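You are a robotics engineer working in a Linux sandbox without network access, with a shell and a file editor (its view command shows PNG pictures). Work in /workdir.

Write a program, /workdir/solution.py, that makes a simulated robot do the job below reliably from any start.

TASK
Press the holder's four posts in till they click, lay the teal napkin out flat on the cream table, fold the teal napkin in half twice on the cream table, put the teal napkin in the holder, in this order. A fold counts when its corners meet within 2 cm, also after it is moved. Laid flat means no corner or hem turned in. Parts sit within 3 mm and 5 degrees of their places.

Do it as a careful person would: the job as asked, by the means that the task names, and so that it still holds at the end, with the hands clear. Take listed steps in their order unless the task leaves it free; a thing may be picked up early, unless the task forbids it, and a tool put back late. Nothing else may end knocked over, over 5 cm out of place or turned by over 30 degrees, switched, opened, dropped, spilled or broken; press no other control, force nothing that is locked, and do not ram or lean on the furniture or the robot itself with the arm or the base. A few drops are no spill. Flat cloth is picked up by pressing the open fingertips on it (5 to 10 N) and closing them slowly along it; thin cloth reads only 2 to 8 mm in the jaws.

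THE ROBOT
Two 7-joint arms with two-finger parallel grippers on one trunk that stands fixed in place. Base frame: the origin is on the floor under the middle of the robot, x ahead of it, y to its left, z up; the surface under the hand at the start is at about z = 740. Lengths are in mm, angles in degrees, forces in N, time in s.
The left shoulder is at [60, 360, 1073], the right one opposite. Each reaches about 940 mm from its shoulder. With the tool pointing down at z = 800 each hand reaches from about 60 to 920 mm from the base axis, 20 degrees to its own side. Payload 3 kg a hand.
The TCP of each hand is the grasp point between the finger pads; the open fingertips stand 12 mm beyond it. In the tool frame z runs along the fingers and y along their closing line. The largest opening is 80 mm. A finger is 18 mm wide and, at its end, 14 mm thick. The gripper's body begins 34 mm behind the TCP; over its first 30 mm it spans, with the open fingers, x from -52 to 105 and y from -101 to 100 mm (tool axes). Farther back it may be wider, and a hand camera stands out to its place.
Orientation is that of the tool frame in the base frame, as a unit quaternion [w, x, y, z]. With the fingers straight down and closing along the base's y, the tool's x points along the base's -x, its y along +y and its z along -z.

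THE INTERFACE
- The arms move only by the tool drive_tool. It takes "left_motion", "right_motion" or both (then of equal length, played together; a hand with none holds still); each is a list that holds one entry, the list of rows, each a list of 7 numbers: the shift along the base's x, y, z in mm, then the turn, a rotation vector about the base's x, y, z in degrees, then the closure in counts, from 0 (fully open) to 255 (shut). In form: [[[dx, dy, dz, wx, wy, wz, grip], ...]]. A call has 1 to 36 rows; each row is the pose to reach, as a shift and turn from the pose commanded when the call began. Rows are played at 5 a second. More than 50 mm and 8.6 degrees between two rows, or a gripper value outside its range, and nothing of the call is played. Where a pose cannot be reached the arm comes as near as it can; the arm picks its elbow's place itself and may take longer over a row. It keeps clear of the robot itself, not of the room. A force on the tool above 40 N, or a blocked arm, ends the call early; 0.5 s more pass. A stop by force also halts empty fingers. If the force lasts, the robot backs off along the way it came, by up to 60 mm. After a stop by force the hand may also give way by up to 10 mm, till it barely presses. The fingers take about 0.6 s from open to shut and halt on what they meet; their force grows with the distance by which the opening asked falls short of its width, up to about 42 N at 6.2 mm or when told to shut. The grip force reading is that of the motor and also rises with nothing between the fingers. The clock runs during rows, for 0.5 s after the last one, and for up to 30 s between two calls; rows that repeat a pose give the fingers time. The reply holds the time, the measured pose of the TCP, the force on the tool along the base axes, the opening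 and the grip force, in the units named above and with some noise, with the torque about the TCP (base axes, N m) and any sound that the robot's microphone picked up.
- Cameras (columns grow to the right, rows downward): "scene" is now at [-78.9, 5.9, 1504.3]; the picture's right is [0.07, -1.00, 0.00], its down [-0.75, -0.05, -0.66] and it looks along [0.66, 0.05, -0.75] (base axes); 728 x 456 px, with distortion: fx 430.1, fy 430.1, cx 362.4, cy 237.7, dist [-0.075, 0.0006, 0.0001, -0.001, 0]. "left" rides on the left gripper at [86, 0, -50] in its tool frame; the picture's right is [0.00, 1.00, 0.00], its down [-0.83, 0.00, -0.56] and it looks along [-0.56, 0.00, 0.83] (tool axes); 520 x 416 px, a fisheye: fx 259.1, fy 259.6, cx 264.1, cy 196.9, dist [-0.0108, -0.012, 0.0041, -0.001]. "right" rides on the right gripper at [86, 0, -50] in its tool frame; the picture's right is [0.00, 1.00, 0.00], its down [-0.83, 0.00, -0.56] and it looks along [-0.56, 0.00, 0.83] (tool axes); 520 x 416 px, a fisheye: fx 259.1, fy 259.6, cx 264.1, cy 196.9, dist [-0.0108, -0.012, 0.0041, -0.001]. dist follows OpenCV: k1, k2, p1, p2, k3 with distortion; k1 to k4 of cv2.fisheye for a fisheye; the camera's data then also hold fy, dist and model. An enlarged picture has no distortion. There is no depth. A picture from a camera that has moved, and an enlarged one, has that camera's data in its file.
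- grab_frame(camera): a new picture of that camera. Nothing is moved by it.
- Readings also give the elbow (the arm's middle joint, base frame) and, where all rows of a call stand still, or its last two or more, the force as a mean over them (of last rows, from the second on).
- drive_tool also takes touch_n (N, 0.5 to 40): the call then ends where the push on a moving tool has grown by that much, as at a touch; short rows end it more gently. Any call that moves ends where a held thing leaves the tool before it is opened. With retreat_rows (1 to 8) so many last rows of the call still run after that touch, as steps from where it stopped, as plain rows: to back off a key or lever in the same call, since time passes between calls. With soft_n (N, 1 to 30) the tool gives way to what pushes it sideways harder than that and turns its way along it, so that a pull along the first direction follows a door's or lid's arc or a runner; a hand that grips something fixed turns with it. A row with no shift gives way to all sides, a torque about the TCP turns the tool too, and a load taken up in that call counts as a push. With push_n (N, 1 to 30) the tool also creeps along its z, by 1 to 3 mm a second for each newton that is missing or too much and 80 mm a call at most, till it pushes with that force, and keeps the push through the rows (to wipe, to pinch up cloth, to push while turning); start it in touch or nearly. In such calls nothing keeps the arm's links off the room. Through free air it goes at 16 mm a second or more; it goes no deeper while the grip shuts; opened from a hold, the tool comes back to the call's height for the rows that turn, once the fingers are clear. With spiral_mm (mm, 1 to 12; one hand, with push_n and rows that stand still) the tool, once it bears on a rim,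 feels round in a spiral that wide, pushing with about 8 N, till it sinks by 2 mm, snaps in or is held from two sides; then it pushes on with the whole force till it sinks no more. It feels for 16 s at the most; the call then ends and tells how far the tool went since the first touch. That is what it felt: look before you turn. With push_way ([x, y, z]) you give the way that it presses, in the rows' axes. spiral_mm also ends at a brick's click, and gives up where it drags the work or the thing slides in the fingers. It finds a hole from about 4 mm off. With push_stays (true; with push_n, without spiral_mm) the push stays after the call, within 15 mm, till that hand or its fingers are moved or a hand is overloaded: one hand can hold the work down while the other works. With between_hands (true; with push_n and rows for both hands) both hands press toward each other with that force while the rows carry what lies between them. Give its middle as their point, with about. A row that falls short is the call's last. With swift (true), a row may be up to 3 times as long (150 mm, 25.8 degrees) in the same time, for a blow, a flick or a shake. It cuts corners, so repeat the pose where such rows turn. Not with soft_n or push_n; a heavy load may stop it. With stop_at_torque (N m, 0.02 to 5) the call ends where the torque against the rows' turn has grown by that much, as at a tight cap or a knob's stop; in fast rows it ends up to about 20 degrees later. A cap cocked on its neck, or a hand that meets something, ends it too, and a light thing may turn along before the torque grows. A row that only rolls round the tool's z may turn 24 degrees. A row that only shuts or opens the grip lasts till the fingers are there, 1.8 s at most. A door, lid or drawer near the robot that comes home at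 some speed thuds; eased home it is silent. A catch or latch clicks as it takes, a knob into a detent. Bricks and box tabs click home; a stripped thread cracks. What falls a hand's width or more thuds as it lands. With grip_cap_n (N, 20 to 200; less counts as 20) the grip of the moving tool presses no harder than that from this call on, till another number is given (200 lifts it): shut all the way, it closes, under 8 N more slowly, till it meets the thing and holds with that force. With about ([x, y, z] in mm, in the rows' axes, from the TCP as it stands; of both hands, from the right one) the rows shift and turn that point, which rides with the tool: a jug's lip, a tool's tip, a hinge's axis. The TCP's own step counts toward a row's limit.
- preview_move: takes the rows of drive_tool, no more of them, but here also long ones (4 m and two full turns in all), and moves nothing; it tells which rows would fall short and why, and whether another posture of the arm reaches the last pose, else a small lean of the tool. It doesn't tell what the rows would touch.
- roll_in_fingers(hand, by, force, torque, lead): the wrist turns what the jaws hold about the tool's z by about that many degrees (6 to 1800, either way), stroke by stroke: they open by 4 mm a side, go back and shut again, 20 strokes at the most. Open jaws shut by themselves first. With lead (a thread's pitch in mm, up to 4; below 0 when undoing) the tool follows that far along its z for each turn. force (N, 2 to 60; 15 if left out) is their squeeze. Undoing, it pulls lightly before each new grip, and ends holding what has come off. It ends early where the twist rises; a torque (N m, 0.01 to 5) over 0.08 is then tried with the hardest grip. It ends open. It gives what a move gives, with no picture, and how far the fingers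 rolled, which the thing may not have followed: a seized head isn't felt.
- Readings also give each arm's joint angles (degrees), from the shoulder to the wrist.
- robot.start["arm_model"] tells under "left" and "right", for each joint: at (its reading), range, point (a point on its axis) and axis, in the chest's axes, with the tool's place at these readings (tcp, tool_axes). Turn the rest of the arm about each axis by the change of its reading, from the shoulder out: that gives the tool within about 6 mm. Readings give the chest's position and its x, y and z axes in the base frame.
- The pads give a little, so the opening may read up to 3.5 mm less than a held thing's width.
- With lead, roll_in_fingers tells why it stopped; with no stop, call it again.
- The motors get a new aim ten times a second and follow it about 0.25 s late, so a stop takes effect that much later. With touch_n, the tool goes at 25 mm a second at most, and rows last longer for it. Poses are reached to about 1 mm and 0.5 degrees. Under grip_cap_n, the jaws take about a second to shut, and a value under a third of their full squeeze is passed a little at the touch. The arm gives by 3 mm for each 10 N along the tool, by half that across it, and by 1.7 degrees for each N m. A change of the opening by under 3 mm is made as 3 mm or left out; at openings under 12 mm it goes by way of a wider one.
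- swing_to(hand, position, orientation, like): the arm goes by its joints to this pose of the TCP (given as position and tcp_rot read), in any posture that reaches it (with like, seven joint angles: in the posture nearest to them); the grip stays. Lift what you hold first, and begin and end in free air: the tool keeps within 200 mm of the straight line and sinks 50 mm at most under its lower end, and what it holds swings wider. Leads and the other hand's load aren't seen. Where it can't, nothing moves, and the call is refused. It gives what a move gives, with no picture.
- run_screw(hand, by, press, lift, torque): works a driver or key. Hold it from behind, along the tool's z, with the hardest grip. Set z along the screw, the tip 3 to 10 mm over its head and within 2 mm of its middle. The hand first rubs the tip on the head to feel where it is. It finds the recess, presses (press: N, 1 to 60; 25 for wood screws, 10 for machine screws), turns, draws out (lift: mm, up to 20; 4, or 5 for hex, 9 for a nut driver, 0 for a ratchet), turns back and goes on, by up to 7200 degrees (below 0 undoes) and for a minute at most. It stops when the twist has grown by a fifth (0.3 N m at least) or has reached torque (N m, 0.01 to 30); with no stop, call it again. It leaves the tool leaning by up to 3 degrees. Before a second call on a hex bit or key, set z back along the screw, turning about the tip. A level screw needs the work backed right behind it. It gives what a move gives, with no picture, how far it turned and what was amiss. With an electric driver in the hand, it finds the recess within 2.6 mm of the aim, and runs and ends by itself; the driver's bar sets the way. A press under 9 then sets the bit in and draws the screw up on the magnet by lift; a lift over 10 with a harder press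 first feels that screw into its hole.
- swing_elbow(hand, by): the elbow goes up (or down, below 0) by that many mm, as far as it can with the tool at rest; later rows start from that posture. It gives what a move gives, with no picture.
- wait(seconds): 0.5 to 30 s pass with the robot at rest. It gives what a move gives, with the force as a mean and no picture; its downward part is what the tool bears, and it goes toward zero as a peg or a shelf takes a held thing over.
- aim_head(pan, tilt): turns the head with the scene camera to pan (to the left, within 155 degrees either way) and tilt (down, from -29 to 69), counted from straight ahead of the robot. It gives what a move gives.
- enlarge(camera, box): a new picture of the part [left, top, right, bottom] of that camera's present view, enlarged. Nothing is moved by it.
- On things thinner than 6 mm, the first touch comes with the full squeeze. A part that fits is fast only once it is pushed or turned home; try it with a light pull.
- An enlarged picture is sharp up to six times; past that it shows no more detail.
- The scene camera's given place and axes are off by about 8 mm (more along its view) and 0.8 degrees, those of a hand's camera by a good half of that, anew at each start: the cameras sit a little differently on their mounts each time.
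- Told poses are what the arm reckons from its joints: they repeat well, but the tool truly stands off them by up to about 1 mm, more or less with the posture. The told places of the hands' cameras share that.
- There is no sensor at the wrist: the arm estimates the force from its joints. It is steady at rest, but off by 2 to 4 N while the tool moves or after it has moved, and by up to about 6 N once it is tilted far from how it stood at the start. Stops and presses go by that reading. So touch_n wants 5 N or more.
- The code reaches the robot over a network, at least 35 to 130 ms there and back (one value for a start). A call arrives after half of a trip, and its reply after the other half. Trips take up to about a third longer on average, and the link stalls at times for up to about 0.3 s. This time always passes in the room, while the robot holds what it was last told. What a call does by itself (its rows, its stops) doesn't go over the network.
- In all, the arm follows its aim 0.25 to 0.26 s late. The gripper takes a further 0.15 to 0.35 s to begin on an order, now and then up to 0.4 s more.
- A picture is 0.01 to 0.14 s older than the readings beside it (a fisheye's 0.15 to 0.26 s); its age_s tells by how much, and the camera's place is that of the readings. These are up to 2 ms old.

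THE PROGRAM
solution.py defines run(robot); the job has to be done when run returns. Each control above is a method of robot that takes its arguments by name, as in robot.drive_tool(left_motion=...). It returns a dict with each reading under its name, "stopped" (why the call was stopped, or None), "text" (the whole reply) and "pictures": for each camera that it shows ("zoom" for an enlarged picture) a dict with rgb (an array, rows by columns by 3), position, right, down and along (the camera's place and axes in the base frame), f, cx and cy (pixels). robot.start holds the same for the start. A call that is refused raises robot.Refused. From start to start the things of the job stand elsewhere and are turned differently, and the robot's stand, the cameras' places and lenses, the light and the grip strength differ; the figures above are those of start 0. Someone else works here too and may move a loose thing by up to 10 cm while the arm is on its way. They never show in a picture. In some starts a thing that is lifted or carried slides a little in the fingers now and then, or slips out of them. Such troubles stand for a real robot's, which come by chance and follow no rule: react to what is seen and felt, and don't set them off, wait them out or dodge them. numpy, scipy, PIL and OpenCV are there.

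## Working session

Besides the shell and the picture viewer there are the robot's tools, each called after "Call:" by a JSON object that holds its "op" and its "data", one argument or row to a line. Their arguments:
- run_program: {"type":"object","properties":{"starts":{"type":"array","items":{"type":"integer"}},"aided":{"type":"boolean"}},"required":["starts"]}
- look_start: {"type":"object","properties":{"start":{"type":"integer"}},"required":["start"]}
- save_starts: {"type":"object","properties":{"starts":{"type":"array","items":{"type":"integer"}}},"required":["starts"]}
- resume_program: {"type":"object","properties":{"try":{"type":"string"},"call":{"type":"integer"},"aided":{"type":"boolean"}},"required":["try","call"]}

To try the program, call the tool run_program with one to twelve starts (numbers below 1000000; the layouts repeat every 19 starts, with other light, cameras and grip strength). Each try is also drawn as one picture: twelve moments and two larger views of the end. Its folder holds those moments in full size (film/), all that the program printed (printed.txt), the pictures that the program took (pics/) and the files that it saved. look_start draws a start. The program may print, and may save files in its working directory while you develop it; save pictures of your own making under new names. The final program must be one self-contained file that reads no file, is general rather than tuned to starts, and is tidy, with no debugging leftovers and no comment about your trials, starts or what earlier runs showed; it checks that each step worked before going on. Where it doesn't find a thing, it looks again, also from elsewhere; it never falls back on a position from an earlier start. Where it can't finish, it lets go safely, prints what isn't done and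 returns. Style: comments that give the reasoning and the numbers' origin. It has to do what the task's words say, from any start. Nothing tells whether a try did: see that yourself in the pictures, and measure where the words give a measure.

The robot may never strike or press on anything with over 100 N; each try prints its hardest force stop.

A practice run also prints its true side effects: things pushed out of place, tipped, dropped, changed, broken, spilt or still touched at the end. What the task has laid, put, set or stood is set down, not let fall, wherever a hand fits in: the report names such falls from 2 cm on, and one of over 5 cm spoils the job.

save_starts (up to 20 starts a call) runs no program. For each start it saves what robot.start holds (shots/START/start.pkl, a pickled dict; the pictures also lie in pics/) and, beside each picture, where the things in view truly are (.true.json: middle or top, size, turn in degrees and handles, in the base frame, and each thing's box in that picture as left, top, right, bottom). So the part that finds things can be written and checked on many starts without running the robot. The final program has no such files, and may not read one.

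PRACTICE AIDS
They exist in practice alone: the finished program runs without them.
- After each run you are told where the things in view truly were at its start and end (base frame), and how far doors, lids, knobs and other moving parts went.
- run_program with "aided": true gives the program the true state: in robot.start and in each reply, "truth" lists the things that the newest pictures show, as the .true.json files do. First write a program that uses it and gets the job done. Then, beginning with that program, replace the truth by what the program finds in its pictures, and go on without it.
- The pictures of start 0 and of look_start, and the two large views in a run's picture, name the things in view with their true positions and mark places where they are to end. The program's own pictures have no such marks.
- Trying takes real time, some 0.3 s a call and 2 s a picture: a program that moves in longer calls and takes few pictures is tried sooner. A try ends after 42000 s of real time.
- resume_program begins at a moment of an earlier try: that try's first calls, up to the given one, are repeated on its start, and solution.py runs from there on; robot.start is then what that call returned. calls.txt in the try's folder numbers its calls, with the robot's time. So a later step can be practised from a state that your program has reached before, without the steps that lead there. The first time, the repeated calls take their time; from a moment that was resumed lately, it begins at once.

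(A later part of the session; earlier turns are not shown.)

```bash
cd /workdir; cat > src/c_room.py <<'E'
# ---- The work place ----

PARK = {"left": Pose([430.0, 380.0, 1250.0]), "right": Pose([430.0, -330.0, 1250.0])}  # out of the head's view
TRAVEL_Z = 890.0    # a carried post's foot then clears the other posts and the crumpled napkin (about 830)
# The hand's body with its camera, and the wrist above it (tool axes), from the robot's description.
HAND_BODY = np.array([[x, y, z] for x, y in ((-40, -101), (-40, 101), (40, 101), (110, 25), (110, -25), (40, -101))
                      for z in (-34, -100)] + [[-55, 0, -200], [55, 0, -200], [0, 55, -200], [0, -55, -200]], float)


class Room:
    """What is known of the table and the rigid things on it, and safe ways round them."""

    def __init__(self, robot):
        self.rig = Rig(robot)
        self.cream = {}
        self.table = self.holder = self.block = None
        self.seated = set()     # the holder's holes that have their posts

    # -- moving --

    def wall_gap(self, pose):
        """How far the hand stays inside the table's left, far and right edges, where walls and counter stand."""
        body = pose.p + HAND_BODY @ pose.rot.T
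        u = heading(self.table[2])
        own = (body[:, :2] - self.table[:2]) @ np.array([u, left_of(u)]).T
        return min(TABLE_SIZE[0] / 2 - own[:, 0].max(), TABLE_SIZE[1] / 2 - np.abs(own[:, 1]).max())

    def upright(self, hand, p, yaws=None, prefer=None):
        """A fingers-down pose at p, as near the preferred yaw as reach and walls allow, or None."""
        prefer = bearing(hand, p) if prefer is None else prefer
        poses = [Pose(p, yaw) for yaw in (prefer + np.arange(-180, 181, 5) if yaws is None else yaws)]
        poses = [pose for pose in poses if reaches(hand, pose) and self.wall_gap(pose) > -10]
        return min(poses, key=lambda pose: abs(pose.yaw - prefer) - 4 * min(self.wall_gap(pose), 10), default=None)

    def travel(self, hand, goal, height=TRAVEL_Z, **options):
        """Up, across and down to a pose. False if the hand was stopped or fell short."""
        start = self.rig.pose(hand)
        way = [goal]
        if goal.p[2] < height:
            way.insert(0, goal.at_height(height))
        if start.p[2] < height - 3:
            way.insert(0, start.at_height(height))
        if dist(start.p[:2], goal.p[:2]) < 25 and abs(start.yaw - goal.yaw) < 10:
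            way = [goal]
        reply = self.rig.follow({hand: way}, **options)
        self.mind_elbow(hand)
        return not reply["stopped"] and dist(self.rig.pose(hand).p, goal.p) < 8

    def mind_elbow(self, hand):
        """Brings the elbow back over the arm's line when it has wandered: the wall is close on the left."""
        across = left_of(heading(bearing(hand, self.rig.pose(hand).p)))
        off = (np.array(self.rig.now[hand + "_elbow"][:2]) - SHOULDER[hand][:2]) @ across
        if abs(off) > 90:
            self.rig.note(self.rig.robot.swing_elbow(hand=hand, by=100))
            log("   elbow", hand, round(off), "->", self.rig.now[hand + "_elbow"], self.rig.now[hand + "_joint angles"])  # DEV

    def park(self, hands=HANDS, **options):
        ways = {}
        for hand in hands:
            start = self.rig.pose(hand)
            if dist(start.p, PARK[hand].p) > 10:
                ways[hand] = [start.at_height(max(start.p[2], TRAVEL_Z + 40)), PARK[hand]]
        if ways:
            self.rig.follow(ways, **options)
        for hand in ways:
            self.mind_elbow(hand)

    def settle(self, hand, goal):
        """Takes out the millimetre or two by which a long move ends off its goal."""
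        for _ in range(2):
            if dist(self.rig.pose(hand).p, goal.p) > 0.7:
                self.rig.go({hand: goal}, rest=1)

    # -- looking --

    def look(self, camera):
        view = self.rig.look(camera)
        if camera not in self.cream:
            # Before the table is found: the part ahead of the robot that any table it works at covers.
            area = (placed(rectangle(450, 750), (675, 75, 0)) if self.table is None
                    else placed(rectangle(*TABLE_SIZE), self.table))
            self.cream[camera] = cream_of(view, area)
        return view

    def find_things(self):
        """Table, holder and block from the head's camera, turning the head if one is missing."""
        for pan, tilt in ((8, 44), (20, 52), (-8, 52), (8, 36)):
            if dist(self.rig.now["head pan, tilt"], (pan, tilt)) > 1:
                self.rig.note(self.rig.robot.aim_head(pan=pan, tilt=tilt))
            view, cream = self.look("scene"), self.cream["scene"]
            table = find_table(view, cream)
            holder = None if table is None else find_holder(view, cream, table)
            block = None if holder is None else find_block(view, cream, table, holder)
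            if block is not None:
                self.table, self.holder, self.block = table, holder, block
                return view
        raise Trouble("the table, the holder or the posts' block was not found")

    def survey(self):
        """Finds the things, and the cameras' mount errors from the holder's holes seen from several sides."""
        self.park()
        scene = self.find_things()
        sightings = []

        def sight(camera, view):
            holder = find_holder(view, self.cream[camera], self.table)
            if holder is not None:
                holder[2] = self.holder[2] + wrap(holder[2] - self.holder[2], 90)
                if dist(holder[:2], self.holder[:2]) < 60:
                    sightings.extend((camera, view.picture, k, view.project(at(place, HOLDER_Z)))
                                     for k, place in holes_in(view, holder, 22.0).items())

        sight("scene", scene)
        for hand in HANDS:
            away = heading(bearing(hand, self.holder))
            short = max(0.0, dist(self.holder[:2], SHOULDER[hand][:2]) - 720)
            spot = self.holder[:2] - away * short
            spot[1] = max(spot[1], self.table[1] - TABLE_SIZE[1] / 2 + 150)
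            for turn, z in ((40, 950), (-35, 1000), (-115, 1000)):
                self.travel(hand, Pose(at(spot, z), angle_of(away) + turn * SIDE[hand], away * min(short / 8, 15)), rest=1)
                sight(hand, self.look(hand))
            self.park([hand])
        if min(sum(s[0] == hand for s in sightings) for hand in HANDS) < 4:
            return False
        mounts, holder = fit_mounts(sightings, self.holder)
        self.rig.mount.update(mounts)
        self.find_things()
        if dist(holder[:2], self.holder[:2]) < 8:
            self.holder = holder
        return True

    def refind_holder(self):
        """The holder's pose anew from the head, with its holes keeping their numbers."""
        self.park()
        holder = find_holder(self.look("scene"), self.cream["scene"], self.table)
        if holder is None:
            raise Trouble("the holder is no longer to be seen")
        holder[2] = self.holder[2] + wrap(holder[2] - self.holder[2], 90)
        self.holder = holder

    def sight_block(self):
        """The block's exact pose from close by; if it has been moved, the head finds it again."""
        for _ in range(3):
            spot = at(self.block, 915.0)
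            spot[1] = min(spot[1], self.table[1] + TABLE_SIZE[1] / 2 - 115)
            spot[:2] = within_reach("left", spot, 750.0)
            along = wrap(self.block[2], 180)
            pose = self.upright("left", spot, prefer=along)
            if pose is not None and self.travel("left", pose, rest=1):
                view, cream = self.look("left"), self.cream["left"]
                rough = find_block(view, cream, self.table, self.holder)
                if rough is not None:
                    rough[2] = self.block[2] + wrap(rough[2] - self.block[2], 180)
                    exact = refine_block(view, cream, rough)
                    near = dist(rough[:2], self.block[:2]) < 40
                    self.block = rough if exact is None else exact
                    if exact is not None and near:
                        return
                    continue
            self.park()
            rough = find_block(self.look("scene"), self.cream["scene"], self.table, self.holder)
            if rough is not None:
                rough[2] = self.block[2] + wrap(rough[2] - self.block[2], 180)
                self.block = rough
        raise Trouble("the posts' block could not be made out")

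    def teal_on_table(self, view, camera, chart):
        """The chart's cells where this view shows the napkin."""
        teal = view.sample(chart.grid(TABLE_Z + 1), tints(view, self.cream[camera]))[..., 0] < -0.15
        return teal & seen(view, chart.grid(TABLE_Z)) & chart.mask(placed(rectangle(*TABLE_SIZE), self.table))

    def free_table(self, chart):
        """The chart's cells of the table that the holder and the block leave free."""
        return (chart.mask(placed(rectangle(*TABLE_SIZE), self.table))
                & ~chart.mask(placed(rectangle(HOLDER_SIDE, HOLDER_SIDE), self.holder))
                & ~chart.mask(placed(rectangle(*BLOCK_SIZE), self.block)))


def within_reach(hand, p, radius):
    """The level place nearest to p that lies within that radius of the hand's shoulder."""
    out = np.asarray(p[:2]) - SHOULDER[hand][:2]
    return SHOULDER[hand][:2] + unit(out) * min(np.linalg.norm(out), radius)
E
cat > src/d_posts.py <<'E'
# ---- Step 1: the posts ----

POST_HOLD = 41.0    # the TCP above a held post's foot: the post's top stays 6 mm under the palm
POST_JAWS = 32.0    # leaves 9 mm a side round a post


class Posts:
    """Takes the posts from their block and presses them into the holder."""

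    def __init__(self, room):
        self.room, self.rig = room, room.rig
        self.in_block = list(range(4))

    def holds(self, hand):
        return abs(self.rig.width(hand) - 2 * POST_RADIUS) < 4.5

    def grasp(self, hand, pose):
        """Takes the upright post at that pose and lifts it clear."""
        self.room.travel(hand, pose.moved(45 * UP), opening=POST_JAWS)
        self.room.settle(hand, pose.moved(45 * UP))
        if not self.rig.go({hand: pose}, touch_n=8)["stopped"]:
            self.room.settle(hand, pose)
            self.rig.set_jaws([hand], 0.0, rows=2)
        if not self.holds(hand):
            self.rig.set_jaws([hand], POST_JAWS)
        self.rig.go({hand: self.rig.pose(hand).moved(22 * UP)}, speed=50)
        self.rig.go({hand: self.rig.pose(hand).at_height(TRAVEL_Z)})
        log("  grasp", hand, pose, "w", self.rig.width(hand), "t", self.rig.now["time_s"])  # DEV
        return self.holds(hand)

    def take_from_block(self):
        self.room.sight_block()
        block = self.room.block
        seat = self.in_block[0]
        place = at(placed(SEATS[seat], block), POST_FOOT_Z + POST_HOLD)
        # Within 55 degrees of crosswise, the fingers pass between the neighbours.
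        along = wrap(block[2], 180)
        pose = self.room.upright("left", place, along + np.arange(-55, 56, 5), along)
        if pose is None:
            raise Trouble("a post in the block is out of reach")
        if self.grasp("left", pose):
            self.in_block.remove(seat)
            return True
        self.in_block.append(self.in_block.pop(0))
        return False

    def relay_spot(self):
        """Open table that both hands reach, where a post can stand while the hands change."""
        chart = Chart(self.room.table, np.array([360.0, 510.0]), 5.0)
        teal = self.room.teal_on_table(self.room.look("scene"), "scene", chart)
        space = ndimage.distance_transform_edt(self.room.free_table(chart) & ~teal) * chart.step
        places = chart.grid(0)[..., :2]
        for hand in HANDS:
            radius = np.linalg.norm(places - SHOULDER[hand][:2], axis=-1)
            space[(radius > 750) | (radius < 350)] = 0
        score = np.minimum(space, 80) - 0.02 * np.linalg.norm(places - self.room.holder[:2], axis=-1)
        return places[np.unravel_index(score.argmax(), score.shape)]

    def lower_to_touch(self, hand, pose):
        """Lowers the held post till its foot bears; it may have slid 30 mm down in the fingers."""
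        return self.rig.go({hand: pose.moved(-18 * UP)}, touch_n=6)

    def stand(self, hand, spot):
        """Stands the held post on the table and leaves it."""
        pose = self.room.upright(hand, at(spot, TABLE_Z + POST_HOLD))
        if not self.room.travel(hand, pose.moved(34 * UP)) or not self.holds(hand):
            return False
        self.room.settle(hand, pose.moved(34 * UP))
        self.lower_to_touch(hand, pose)
        self.rig.set_jaws([hand], 0.0, rest=3, push_n=4)
        log("  stand", self.rig.pose(hand), self.rig.force(hand))  # DEV
        self.rig.set_jaws([hand], POST_JAWS, rows=3)
        self.rig.go({hand: self.rig.pose(hand).at_height(TRAVEL_Z)}, speed=120)
        return True

    def insert(self, hand, hole):
        """Presses the held post into that hole; True once it has clicked."""
        for attempt in range(4):
            place = placed(HOLES[hole], self.room.holder)
            pose = self.room.upright(hand, at(place, HOLDER_Z + POST_HOLD))
            if pose is None:
                return False
            # From 15 mm back and 60 mm up, the camera sees the hole past the post's foot.
            self.room.travel(hand, pose.moved(at(-15 * heading(pose.yaw), 60)), rest=1)
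            if not self.holds(hand):
                return False
            found = find_hole(self.room.look(hand), place, 12.0)
            log("  hole", hole, place, "seen", found, devtruth(self.rig, "beech post"))  # DEV
            if found is None:
                self.room.refind_holder()
                continue
            pose = Pose(at(found, pose.p[2]), pose.yaw)
            self.rig.go({hand: pose.moved(34 * UP)}, rest=1)
            self.room.settle(hand, pose.moved(34 * UP))
            replies = [self.lower_to_touch(hand, pose)]
            log("  touch", self.rig.pose(hand), self.rig.force(hand), replies[-1].get("heard"))  # DEV
            replies.append(self.rig.set_jaws([hand], 0.0, push_n=30, spiral_mm=5 + 2 * attempt))
            log("  spiral", self.rig.pose(hand), replies[-1].get("heard"), [v for k, v in replies[-1].items() if "went" in k], "t", self.rig.now["time_s"])  # DEV
            if any("snap" in str(r.get("heard")) for r in replies):
                self.rig.set_jaws([hand], POST_JAWS)
                self.rig.go({hand: self.rig.pose(hand).at_height(TRAVEL_Z)})
                self.room.seated.add(hole)
                return True
            self.rig.go({hand: self.rig.pose(hand).moved(30 * UP)}, speed=50)
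        return False

    def run(self):
        for _ in range(10):
            empty = [k for k in range(4) if k not in self.room.seated]
            if not empty:
                return
            hole = max(empty, key=lambda k: dist(placed(HOLES[k], self.room.holder), SHOULDER["left"][:2]))
            direct = self.room.upright("left", at(placed(HOLES[hole], self.room.holder), 860.0)) is not None
            spot = None if direct else self.relay_spot()
            if not self.take_from_block():
                continue
            hand = "left"
            if not direct:
                if not self.stand("left", spot):
                    raise Trouble("lost a post")
                hand = "right"
                self.room.park(["left"])
                if not self.grasp(hand, self.room.upright(hand, at(spot, TABLE_Z + POST_HOLD + 2))):
                    raise Trouble("lost a post")
            if not self.insert(hand, hole):
                raise Trouble("lost a post")
            if hand == "right":
                self.room.park(["right"])
E
cat >> src/a_core.py <<'E'
# DEV<


def devtruth(rig, name):
    t = rig.now.get("truth") or []
    t = t["things"] if isinstance(t, dict) else t
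    return [(x.get("centre"), x.get("tilt"), x.get("yaw")) if "own_corners" not in x else (np.array(x["own_corners"]).astype(int).tolist(), x["lies_open"], x["top_z"]) for x in t if x["name"] == name]
# DEV>
E
cat > src/z1.py <<'E'
def run(robot):
    t0=time.time()
    room=Room(robot)
    try:
        log('survey',room.survey(),room.table,room.holder,room.block,room.rig.now['time_s'])
        Posts(room).run()
    except Trouble as e:
        print('trouble',e)
    room.park(); room.look('scene')
    print(room.seated, round(time.time()-t0))
E
python3 src/build.py z1.py
```

```text
838 lines
```

Call:
{"op": "run_program", "data": {
  "starts": [0,5,7,18],
  "aided": true
}}

```text
start 0: the program ran to its end; ended at 244 s after 96 calls; force stops 0; side effects: nh post is still touched; picture: runs/009_start0/film.png
truly, at the start (base frame, mm): napkin holder middle [604.0, -82.0, 749.0], turned -96.0 degrees; beech post middle [518.0, 465.0, 778.0], turned -97.0 degrees; beech post middle [568.0, 459.0, 778.0], turned -97.0 degrees; beech post middle [617.0, 452.0, 778.0], turned -97.0 degrees; beech post middle [667.0, 446.0, 778.0], turned -97.0 degrees; teal napkin middle [692.0, 213.0, 761.0], its own corners [[635.0, 243.0, 756.0], [653.0, 93.0, 747.0], [706.0, 264.0, 787.0], [718.0, 358.0, 741.0]], 20% lying open; cream table top [720.0, 70.0, 740.0], turned -90.0 degrees; holder top [604.0, -82.0, 758.0], turned -96.0 degrees; drilled block middle [592.0, 456.0, 749.0], turned -97.0 degrees
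truly, at the end (base frame, mm): napkin holder middle [588.0, -98.0, 749.0], turned -100.0 degrees; beech post middle [708.0, -120.0, 779.0], turned -150.0 degrees; beech post middle [431.0, 380.0, 1224.0], turned -100.0 degrees; beech post middle [617.0, 452.0, 778.0], turned -97.0 degrees; beech post middle [667.0, 446.0, 778.0], turned -97.0 degrees; teal napkin middle [692.0, 213.0, 761.0], its own corners [[635.0, 243.0, 756.0], [653.0, 93.0, 747.0], [706.0, 264.0, 787.0], [718.0, 358.0, 741.0]], 20% lying open; cream table top [720.0, 70.0, 740.0], turned -90.0 degrees; holder top [588.0, -98.0, 758.0], turned -100.0 degrees; drink can ring pull middle [653.0, -573.0, 1024.0], turned to -0.0 degrees (shut 0.0, open 100.0); drink can middle [648.0, -570.0, 968.0], turned -120.0 degrees
truly, parts that move: drink can ring pull turns from 0 (shut) to 100 (open) degrees: -0 at the start, -0 to -0 on the way, -0 at the end
trouble lost a post
{0} 357

start 5: the program ran to its end; ended at 45 s after 24 calls; force stops 0; side effects: none; picture: runs/009_start5/film.png
truly, at the start (base frame, mm): napkin holder middle [602.0, -277.0, 749.0], turned 7.0 degrees; beech post middle [330.0, 329.0, 778.0], turned -54.0 degrees; beech post middle [370.0, 358.0, 778.0], turned -54.0 degrees; beech post middle [411.0, 387.0, 778.0], turned -54.0 degrees; beech post middle [452.0, 417.0, 778.0], turned -54.0 degrees; teal napkin middle [506.0, 133.0, 764.0], its own corners [[424.0, 162.0, 741.0], [468.0, 17.0, 742.0], [467.0, 158.0, 798.0], [529.0, 254.0, 741.0]], 18% lying open; cream table top [620.0, 20.0, 740.0], turned -90.0 degrees; holder top [602.0, -277.0, 758.0], turned 7.0 degrees; drilled block middle [391.0, 373.0, 749.0], turned -54.0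 degrees
truly, at the end (base frame, mm): napkin holder middle [602.0, -277.0, 749.0], turned 7.0 degrees; beech post middle [330.0, 329.0, 778.0], turned -54.0 degrees; beech post middle [370.0, 358.0, 778.0], turned -54.0 degrees; beech post middle [411.0, 387.0, 778.0], turned -54.0 degrees; beech post middle [452.0, 417.0, 778.0], turned -54.0 degrees; teal napkin middle [506.0, 133.0, 764.0], its own corners [[424.0, 162.0, 741.0], [468.0, 17.0, 742.0], [467.0, 158.0, 798.0], [529.0, 254.0, 741.0]], 18% lying open; cream table top [620.0, 20.0, 740.0], turned -90.0 degrees; holder top [602.0, -277.0, 758.0], turned 7.0 degrees; drink can ring pull middle [553.0, -623.0, 1024.0], turned to -0.0 degrees (shut 0.0, open 100.0); drink can middle [548.0, -620.0, 968.0], turned -120.0 degrees
truly, parts that move: drink can ring pull turns from 0 (shut) to 100 (open) degrees: -0 at the start, -0 to -0 on the way, -0 at the end
trouble a post in the block is out of reach
set() 48

start 7: the program ran to its end; ended at 88 s after 43 calls; force stops 0; side effects: nh post is still touched; picture: runs/009_start7/film.png
truly, at the start (base frame, mm): napkin holder middle [490.0, -12.0, 749.0], turned 87.0 degrees; beech post middle [468.0, 519.0, 778.0], turned -102.0 degrees; beech post middle [517.0, 509.0, 778.0], turned -102.0 degrees; beech post middle [566.0, 498.0, 778.0], turned -102.0 degrees; beech post middle [614.0, 488.0, 778.0], turned -102.0 degrees; teal napkin middle [484.0, 291.0, 764.0], its own corners [[411.0, 277.0, 741.0], [541.0, 198.0, 746.0], [450.0, 296.0, 812.0], [418.0, 423.0, 741.0]], 18% lying open; cream table top [570.0, 120.0, 740.0], turned -90.0 degrees; holder top [490.0, -12.0, 758.0], turned 87.0 degrees; drilled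 block middle [541.0, 504.0, 749.0], turned -102.0 degrees
truly, at the end (base frame, mm): napkin holder middle [490.0, -12.0, 749.0], turned 87.0 degrees; beech post middle [431.0, 381.0, 1243.0], turned -101.0 degrees; beech post middle [517.0, 509.0, 778.0], turned -102.0 degrees; beech post middle [566.0, 498.0, 778.0], turned -102.0 degrees; beech post middle [614.0, 488.0, 778.0], turned -102.0 degrees; teal napkin middle [484.0, 291.0, 764.0], its own corners [[411.0, 277.0, 741.0], [541.0, 198.0, 746.0], [450.0, 296.0, 812.0], [418.0, 423.0, 741.0]], 18% lying open; cream table top [570.0, 120.0, 740.0], turned -90.0 degrees; holder top [490.0, -12.0, 758.0], turned 87.0 degrees; drink can ring pull middle [503.0, -523.0, 1024.0], turned to -0.0 degrees (shut 0.0, open 100.0); drink can middle [498.0, -520.0, 968.0], turned -120.0 degrees
truly, parts that move: drink can ring pull turns from 0 (shut) to 100 (open) degrees: -0 at the start, -0 to -0 on the way, -0 at the end
trouble lost a post
set() 115

start 18: the program ran to its end; ended at 86 s after 44 calls; force stops 0; side effects: nh post is still touched; picture: runs/009_start18/film.png
truly, at the start (base frame, mm): napkin holder middle [729.0, -228.0, 749.0], turned 179.0 degrees; beech post middle [601.0, 374.0, 778.0], turned -81.0 degrees; beech post middle [650.0, 382.0, 778.0], turned -81.0 degrees; beech post middle [700.0, 389.0, 778.0], turned -81.0 degrees; beech post middle [749.0, 397.0, 778.0], turned -81.0 degrees; teal napkin middle [659.0, 144.0, 759.0], its own corners [[580.0, 145.0, 752.0], [627.0, 26.0, 741.0], [686.0, 213.0, 778.0], [682.0, 274.0, 741.0]], 21% lying open; cream table top [770.0, 20.0, 740.0], turned -90.0 degrees; holder top [729.0, -228.0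, 758.0], turned 179.0 degrees; drilled block middle [675.0, 385.0, 749.0], turned -81.0 degrees
truly, at the end (base frame, mm): napkin holder middle [729.0, -228.0, 749.0], turned 179.0 degrees; beech post middle [431.0, -330.0, 1241.0], turned -160.0 degrees; beech post middle [650.0, 383.0, 778.0], turned -82.0 degrees; beech post middle [699.0, 391.0, 778.0], turned -84.0 degrees; beech post middle [749.0, 398.0, 778.0], turned -84.0 degrees; teal napkin middle [659.0, 144.0, 759.0], its own corners [[580.0, 145.0, 752.0], [627.0, 26.0, 741.0], [686.0, 213.0, 778.0], [682.0, 274.0, 741.0]], 21% lying open; cream table top [770.0, 20.0, 740.0], turned -90.0 degrees; holder top [729.0, -228.0, 758.0], turned 179.0 degrees
truly, parts that move: drink can ring pull turns from 0 (shut) to 100 (open) degrees: -0 at the start, -0 to -0 on the way, -0 at the end
trouble lost a post
set() 89
```

```bash
cd /workdir; for s in 0 7 18; do echo == $s; grep -v "stop: stopped in row . (.* hand): \(the force on the tool changed\|it sank\)" runs/009_start$s/log.txt | cut -c1-250 | sed 's/, (\[.*//' ; done; cat runs/009_start5/log.txt | cut -c1-200
```

```text
== 0
   elbow left 104 -> [266.8, 246.9, 1299.0] [19.9, 32.7, 25.9, 86.0, -15.0, 64.7, -106.6]
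   mounts {'left': array([ 0.4,  0.4,  0.3, -1.5,  0.8, -3.3]), 'right': array([-0.1, -0.1,  0.1, -8.9, -0.6,  1. ]), 'scene': array([ 0.1, -0.4, -0.3,  1.2, -2.2, 12.9])} rms 0.46 n 28 holder [604.1 -81.9  -5.8]
survey True [720.  66.   0.] [604.1 -81.9  -5.8] [590.  448.5  -9. ] 38.7
   block [592.5 455.6  -7.8] inliers [50, 1, 50, 10] of 117 bias [0.0, -1.3, -0.0, -0.3]
  grasp left <[518.2 465.7 785. ] yaw -3 lean [0. 0.]> w 13.9 t 55.9
  stand <[540.1 141.7 781. ] yaw -24 lean [0.  0.2]> [ 2.6 -0.8  2.1]
  grasp right <[540. 141. 783.] yaw 46 lean [0. 0.]> w 13.7 t 80.4
  hole 0 [724.5 -94.2] seen [724.1 -94.5] [([712.0, -99.0, 849.0], 0, -147.0)
  touch <[725.  -94.  789.2] yaw 22 lean [0.1 0.2]> [-0.4 -0.5  0.1] None
  spiral <[ 723.4 -100.   788.2] yaw 22 lean [ 0.6 -0.2]> None [[-1.7, -5.9, -0.7]] t 104.9
  hole 0 [724.5 -94.2] seen [719.3 -98.3] [([712.0, -99.0, 851.0], 0, -147.0)
  touch <[719.  -98.2 799. ] yaw 21 lean [ 0.3 -0.2]> [-0.2 -1.8 -1.2] None
  spiral <[ 721.1 -104.3  787.8] yaw 22 lean [0.9 0.3]> None [[2.0, -6.1, -0.6]] t 128.4
  hole 0 [724.5 -94.2] seen [ 718.4 -106. ] [([711.0, -100.0, 851.0], 0, -147.0)
  touch <[ 719.2 -105.9  799.4] yaw 22 lean [-0.1  0.4]> [-0.4 -0.4 -1.2] None
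  spiral <[ 718.5 -106.1  786.5] yaw 22 lean [0.2 0. ]> snap [[-0.7, -0.3, -12.7]] t 138.3
   block [592.  455.5  -7.7] inliers [49, 7, 50, 10] of 116 bias [0.2, -0.7, 0.2, -0.3]
  grasp left <[567.2 458.8 785. ] yaw -3 lean [0. 0.]> w 13.2 t 156.3
  hole 3 [ 591.9 -202.3] seen [ 581.9 -210.1] [([719.0, -106.0, 779.0], 0, -147.0)
  touch <[ 581.8 -210.9  805.4] yaw -47 lean [ 0.  -0.3]> [ 0.5 -1.1  2.4] None
  spiral <[ 579.7 -215.8  805.4] yaw -47 lean [ 0.6 -0.3]> None [[-2.1, -4.9, 0.0]] t 182.9
  hole 3 [ 591.9 -202.3] seen None [([715.0, -111.0, 779.0], 0, -148.0)
  hole 3 [ 568.9 -213.8] seen [ 575.2 -213.5] [([715.0, -111.0, 779.0], 0, -148.0)
  touch <[ 575.7 -213.8  817.3] yaw -49 lean [0.2 0.2]> [ 1.1 -1.2  1.1] None
  spiral <[ 574.8 -220.6  805.2] yaw -49 lean [ 1.  -0.1]> None [[-1.3, -6.4, -1.4]] t 215.3
  hole 3 [ 568.9 -213.8] seen [ 571.  -220.4] [([711.0, -118.0, 779.0], 0, -149.0)
  touch <[ 571.3 -220.1  805.5] yaw -49 lean [ 0.1 -0.3]> [-0.8 -0.6  2.3] None
  spiral <[ 564.6 -220.   805.5] yaw -49 lean [ 0.3 -0.8]> None [[-7.0, 0.5, -0.1]] t 237.7
== 7
   elbow left 113 -> [194.1, 279.2, 1360.1] [20.9, 14.4, 19.5, 111.6, -5.7, 55.0, -111.2]
   mounts {'left': array([-0.1,  0.2, -0. ,  3.9,  3.8,  2.9]), 'right': array([-0.6,  0.5,  0.1, -1.2, -4.7, 12.8]), 'scene': array([-0.5, -0.5,  0. ,  3.2,  5.2, 10.9])} rms 5.99 n 23 holder [489.7 -13.2  -2.9]
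survey True [568. 118.   0.] [515. -16.  -3.] [530.5 493.  -12. ] 39.4
   block [540.3 503.1 -12.2] inliers [50, 5, 49, 9] of 114 bias [0.4, -0.9, 0.5, -0.1]
  grasp left <[467.  518.9 785. ] yaw -2 lean [0. 0.]> w 13.7 t 52.9
  hole 0 [635.8 -22.3] seen None [([626.0, -13.0, 852.0], 0, -135.0)
  hole 0 [635.8 -22.3] seen None [([625.0, -12.0, 852.0], 0, -134.0)
  hole 0 [635.8 -22.3] seen None [([625.0, -12.0, 853.0], 0, -134.0)
  hole 0 [635.8 -22.3] seen None [([625.0, -13.0, 852.0], 0, -134.0)
== 18
   elbow left 103 -> [234.0, 231.9, 1318.1] [32.1, 26.9, 11.1, 96.9, -6.9, 41.5, -111.0]
   mounts {'left': array([ 0.3, -0.2, -0.3, -1.8,  0.7,  8.9]), 'right': array([ 0.1,  0.2,  0.4,  3.4, -3.1,  2.4]), 'scene': array([ -0.2,   0.3,  -0.1,  -0.4, -14. ,  11. ])} rms 0.78 n 27 holder [ 729.1 -228.5   -1. ]
survey True [768.  18.  -1.] [ 729.1 -228.5   -1. ] [678.  380.5   9. ] 39.2
   block [676.5 386.8   8.3] inliers [50, 7, 50, 10] of 117 bias [0.4, -0.0, 0.5, 0.0]
  grasp left <[602.3 376.  785. ] yaw 8 lean [0. 0.]> w 14.1 t 55.1
  stand <[ 518.9 -202.5  780.3] yaw -51 lean [-0.  -0.1]> [-0.8  0.7  3.3]
  grasp right <[ 518. -202.  783.] yaw 19 lean [0. 0.]> w 14.1 t 83.5
   elbow left 118 -> [251.2, 237.9, 1307.8] [21.1, 31.1, 33.4, 95.5, -23.1, 45.1, -101.6]
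   mounts {'left': array([-0.3,  0. ,  0.3, -1.5, -1.9, -0.8]), 'right': array([ 0.3, -0.5,  0. , -0.1, -3.6,  1.1]), 'scene': array([ 0. ,  0.3, -0. ,  0.4,  2.5,  9.4])} rms 0.32 n 26 holder [ 601.8
survey True [620.  14.   0.] [ 601.8 -277.2    6.5] [392.5 369.   36. ] 38.0
   block [390.7 373.   35.6] inliers [49, 3, 46, 9] of 113 bias [0.2, -1.3, 0.3, -0.1]
```

```bash
cd /workdir; cat > /tmp/t2.py <<'E'
import sys; sys.path.insert(0,'/workdir/src')
from dev import *
S=load_mod()
d='/workdir/runs/009_start7'; L=layout(7)
table=np.array([*L['cream table']['top'][:2],0.]); H=L['napkin holder']; Ht=np.array([*H['centre'][:2],S.wrap(H['yaw'],90)])
ims=[];ims2=[];ims3=[]
for f in sorted(glob.glob(d+'/pics/*.png'))[3:10]:
    v=S.View(pic(f)); cr=S.cream_of(v,S.placed(S.rectangle(*S.TABLE_SIZE),table))
    h=S.find_holder(v,cr,table); ho=S.holes_in(v,h,22)
    print(f[-14:],h-Ht,{k:p-S.placed(S.HOLES,Ht)[k] for k,p in ho.items()})
    ch=S.Chart(Ht,200.,2.); g=ch.grid(758); t=v.sample(g,S.tints(v,cr))
    ims.append(v.sample(g)); ims2.append(128+t[...,0]*500); ims3.append(128+t[...,1]*500)
sheet(ims+ims2+ims3,7)
E
python3 /tmp/t2.py
```

```text
/003_scene.png [ 39. -11.   0.] {0: array([19.9, -7.3]), 1: array([15.5, -3.1]), 2: array([13.5, -6.2]), 3: array([15.1, -9.5])}
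s/005_left.png [18. -8.  0.] {0: array([-5.6, -5.9]), 1: array([-5.7, -5.8]), 3: array([-5.9, -6.2])}
s/008_left.png [-9. -5.  0.] {0: array([-6.5,  2.6]), 2: array([-6.7,  2.2]), 3: array([-6.4,  2.2])}
s/012_left.png [0. 4. 0.] {0: array([2.6, 4.8]), 1: array([2.6, 5.3]), 2: array([3.1, 5.7]), 3: array([2.4, 5.3])}
/016_right.png [24. -5.  2.] {0: array([ 0.6, -0.9]), 1: array([-3.6,  5.3]), 3: array([ 38.2, -14.3])}
/019_right.png [-6.  4. -2.] {0: array([ 3.2, -4.1]), 1: array([-0.2,  0.8]), 2: array([-5.8, -2.4]), 3: array([-2.5, -7.6])}
/021_right.png [-3.  1. -2.] {0: array([ 6.4, -1.5]), 1: array([3. , 4.5]), 2: array([-1.8,  0.3]), 3: array([ 1.5, -4.9])}
```

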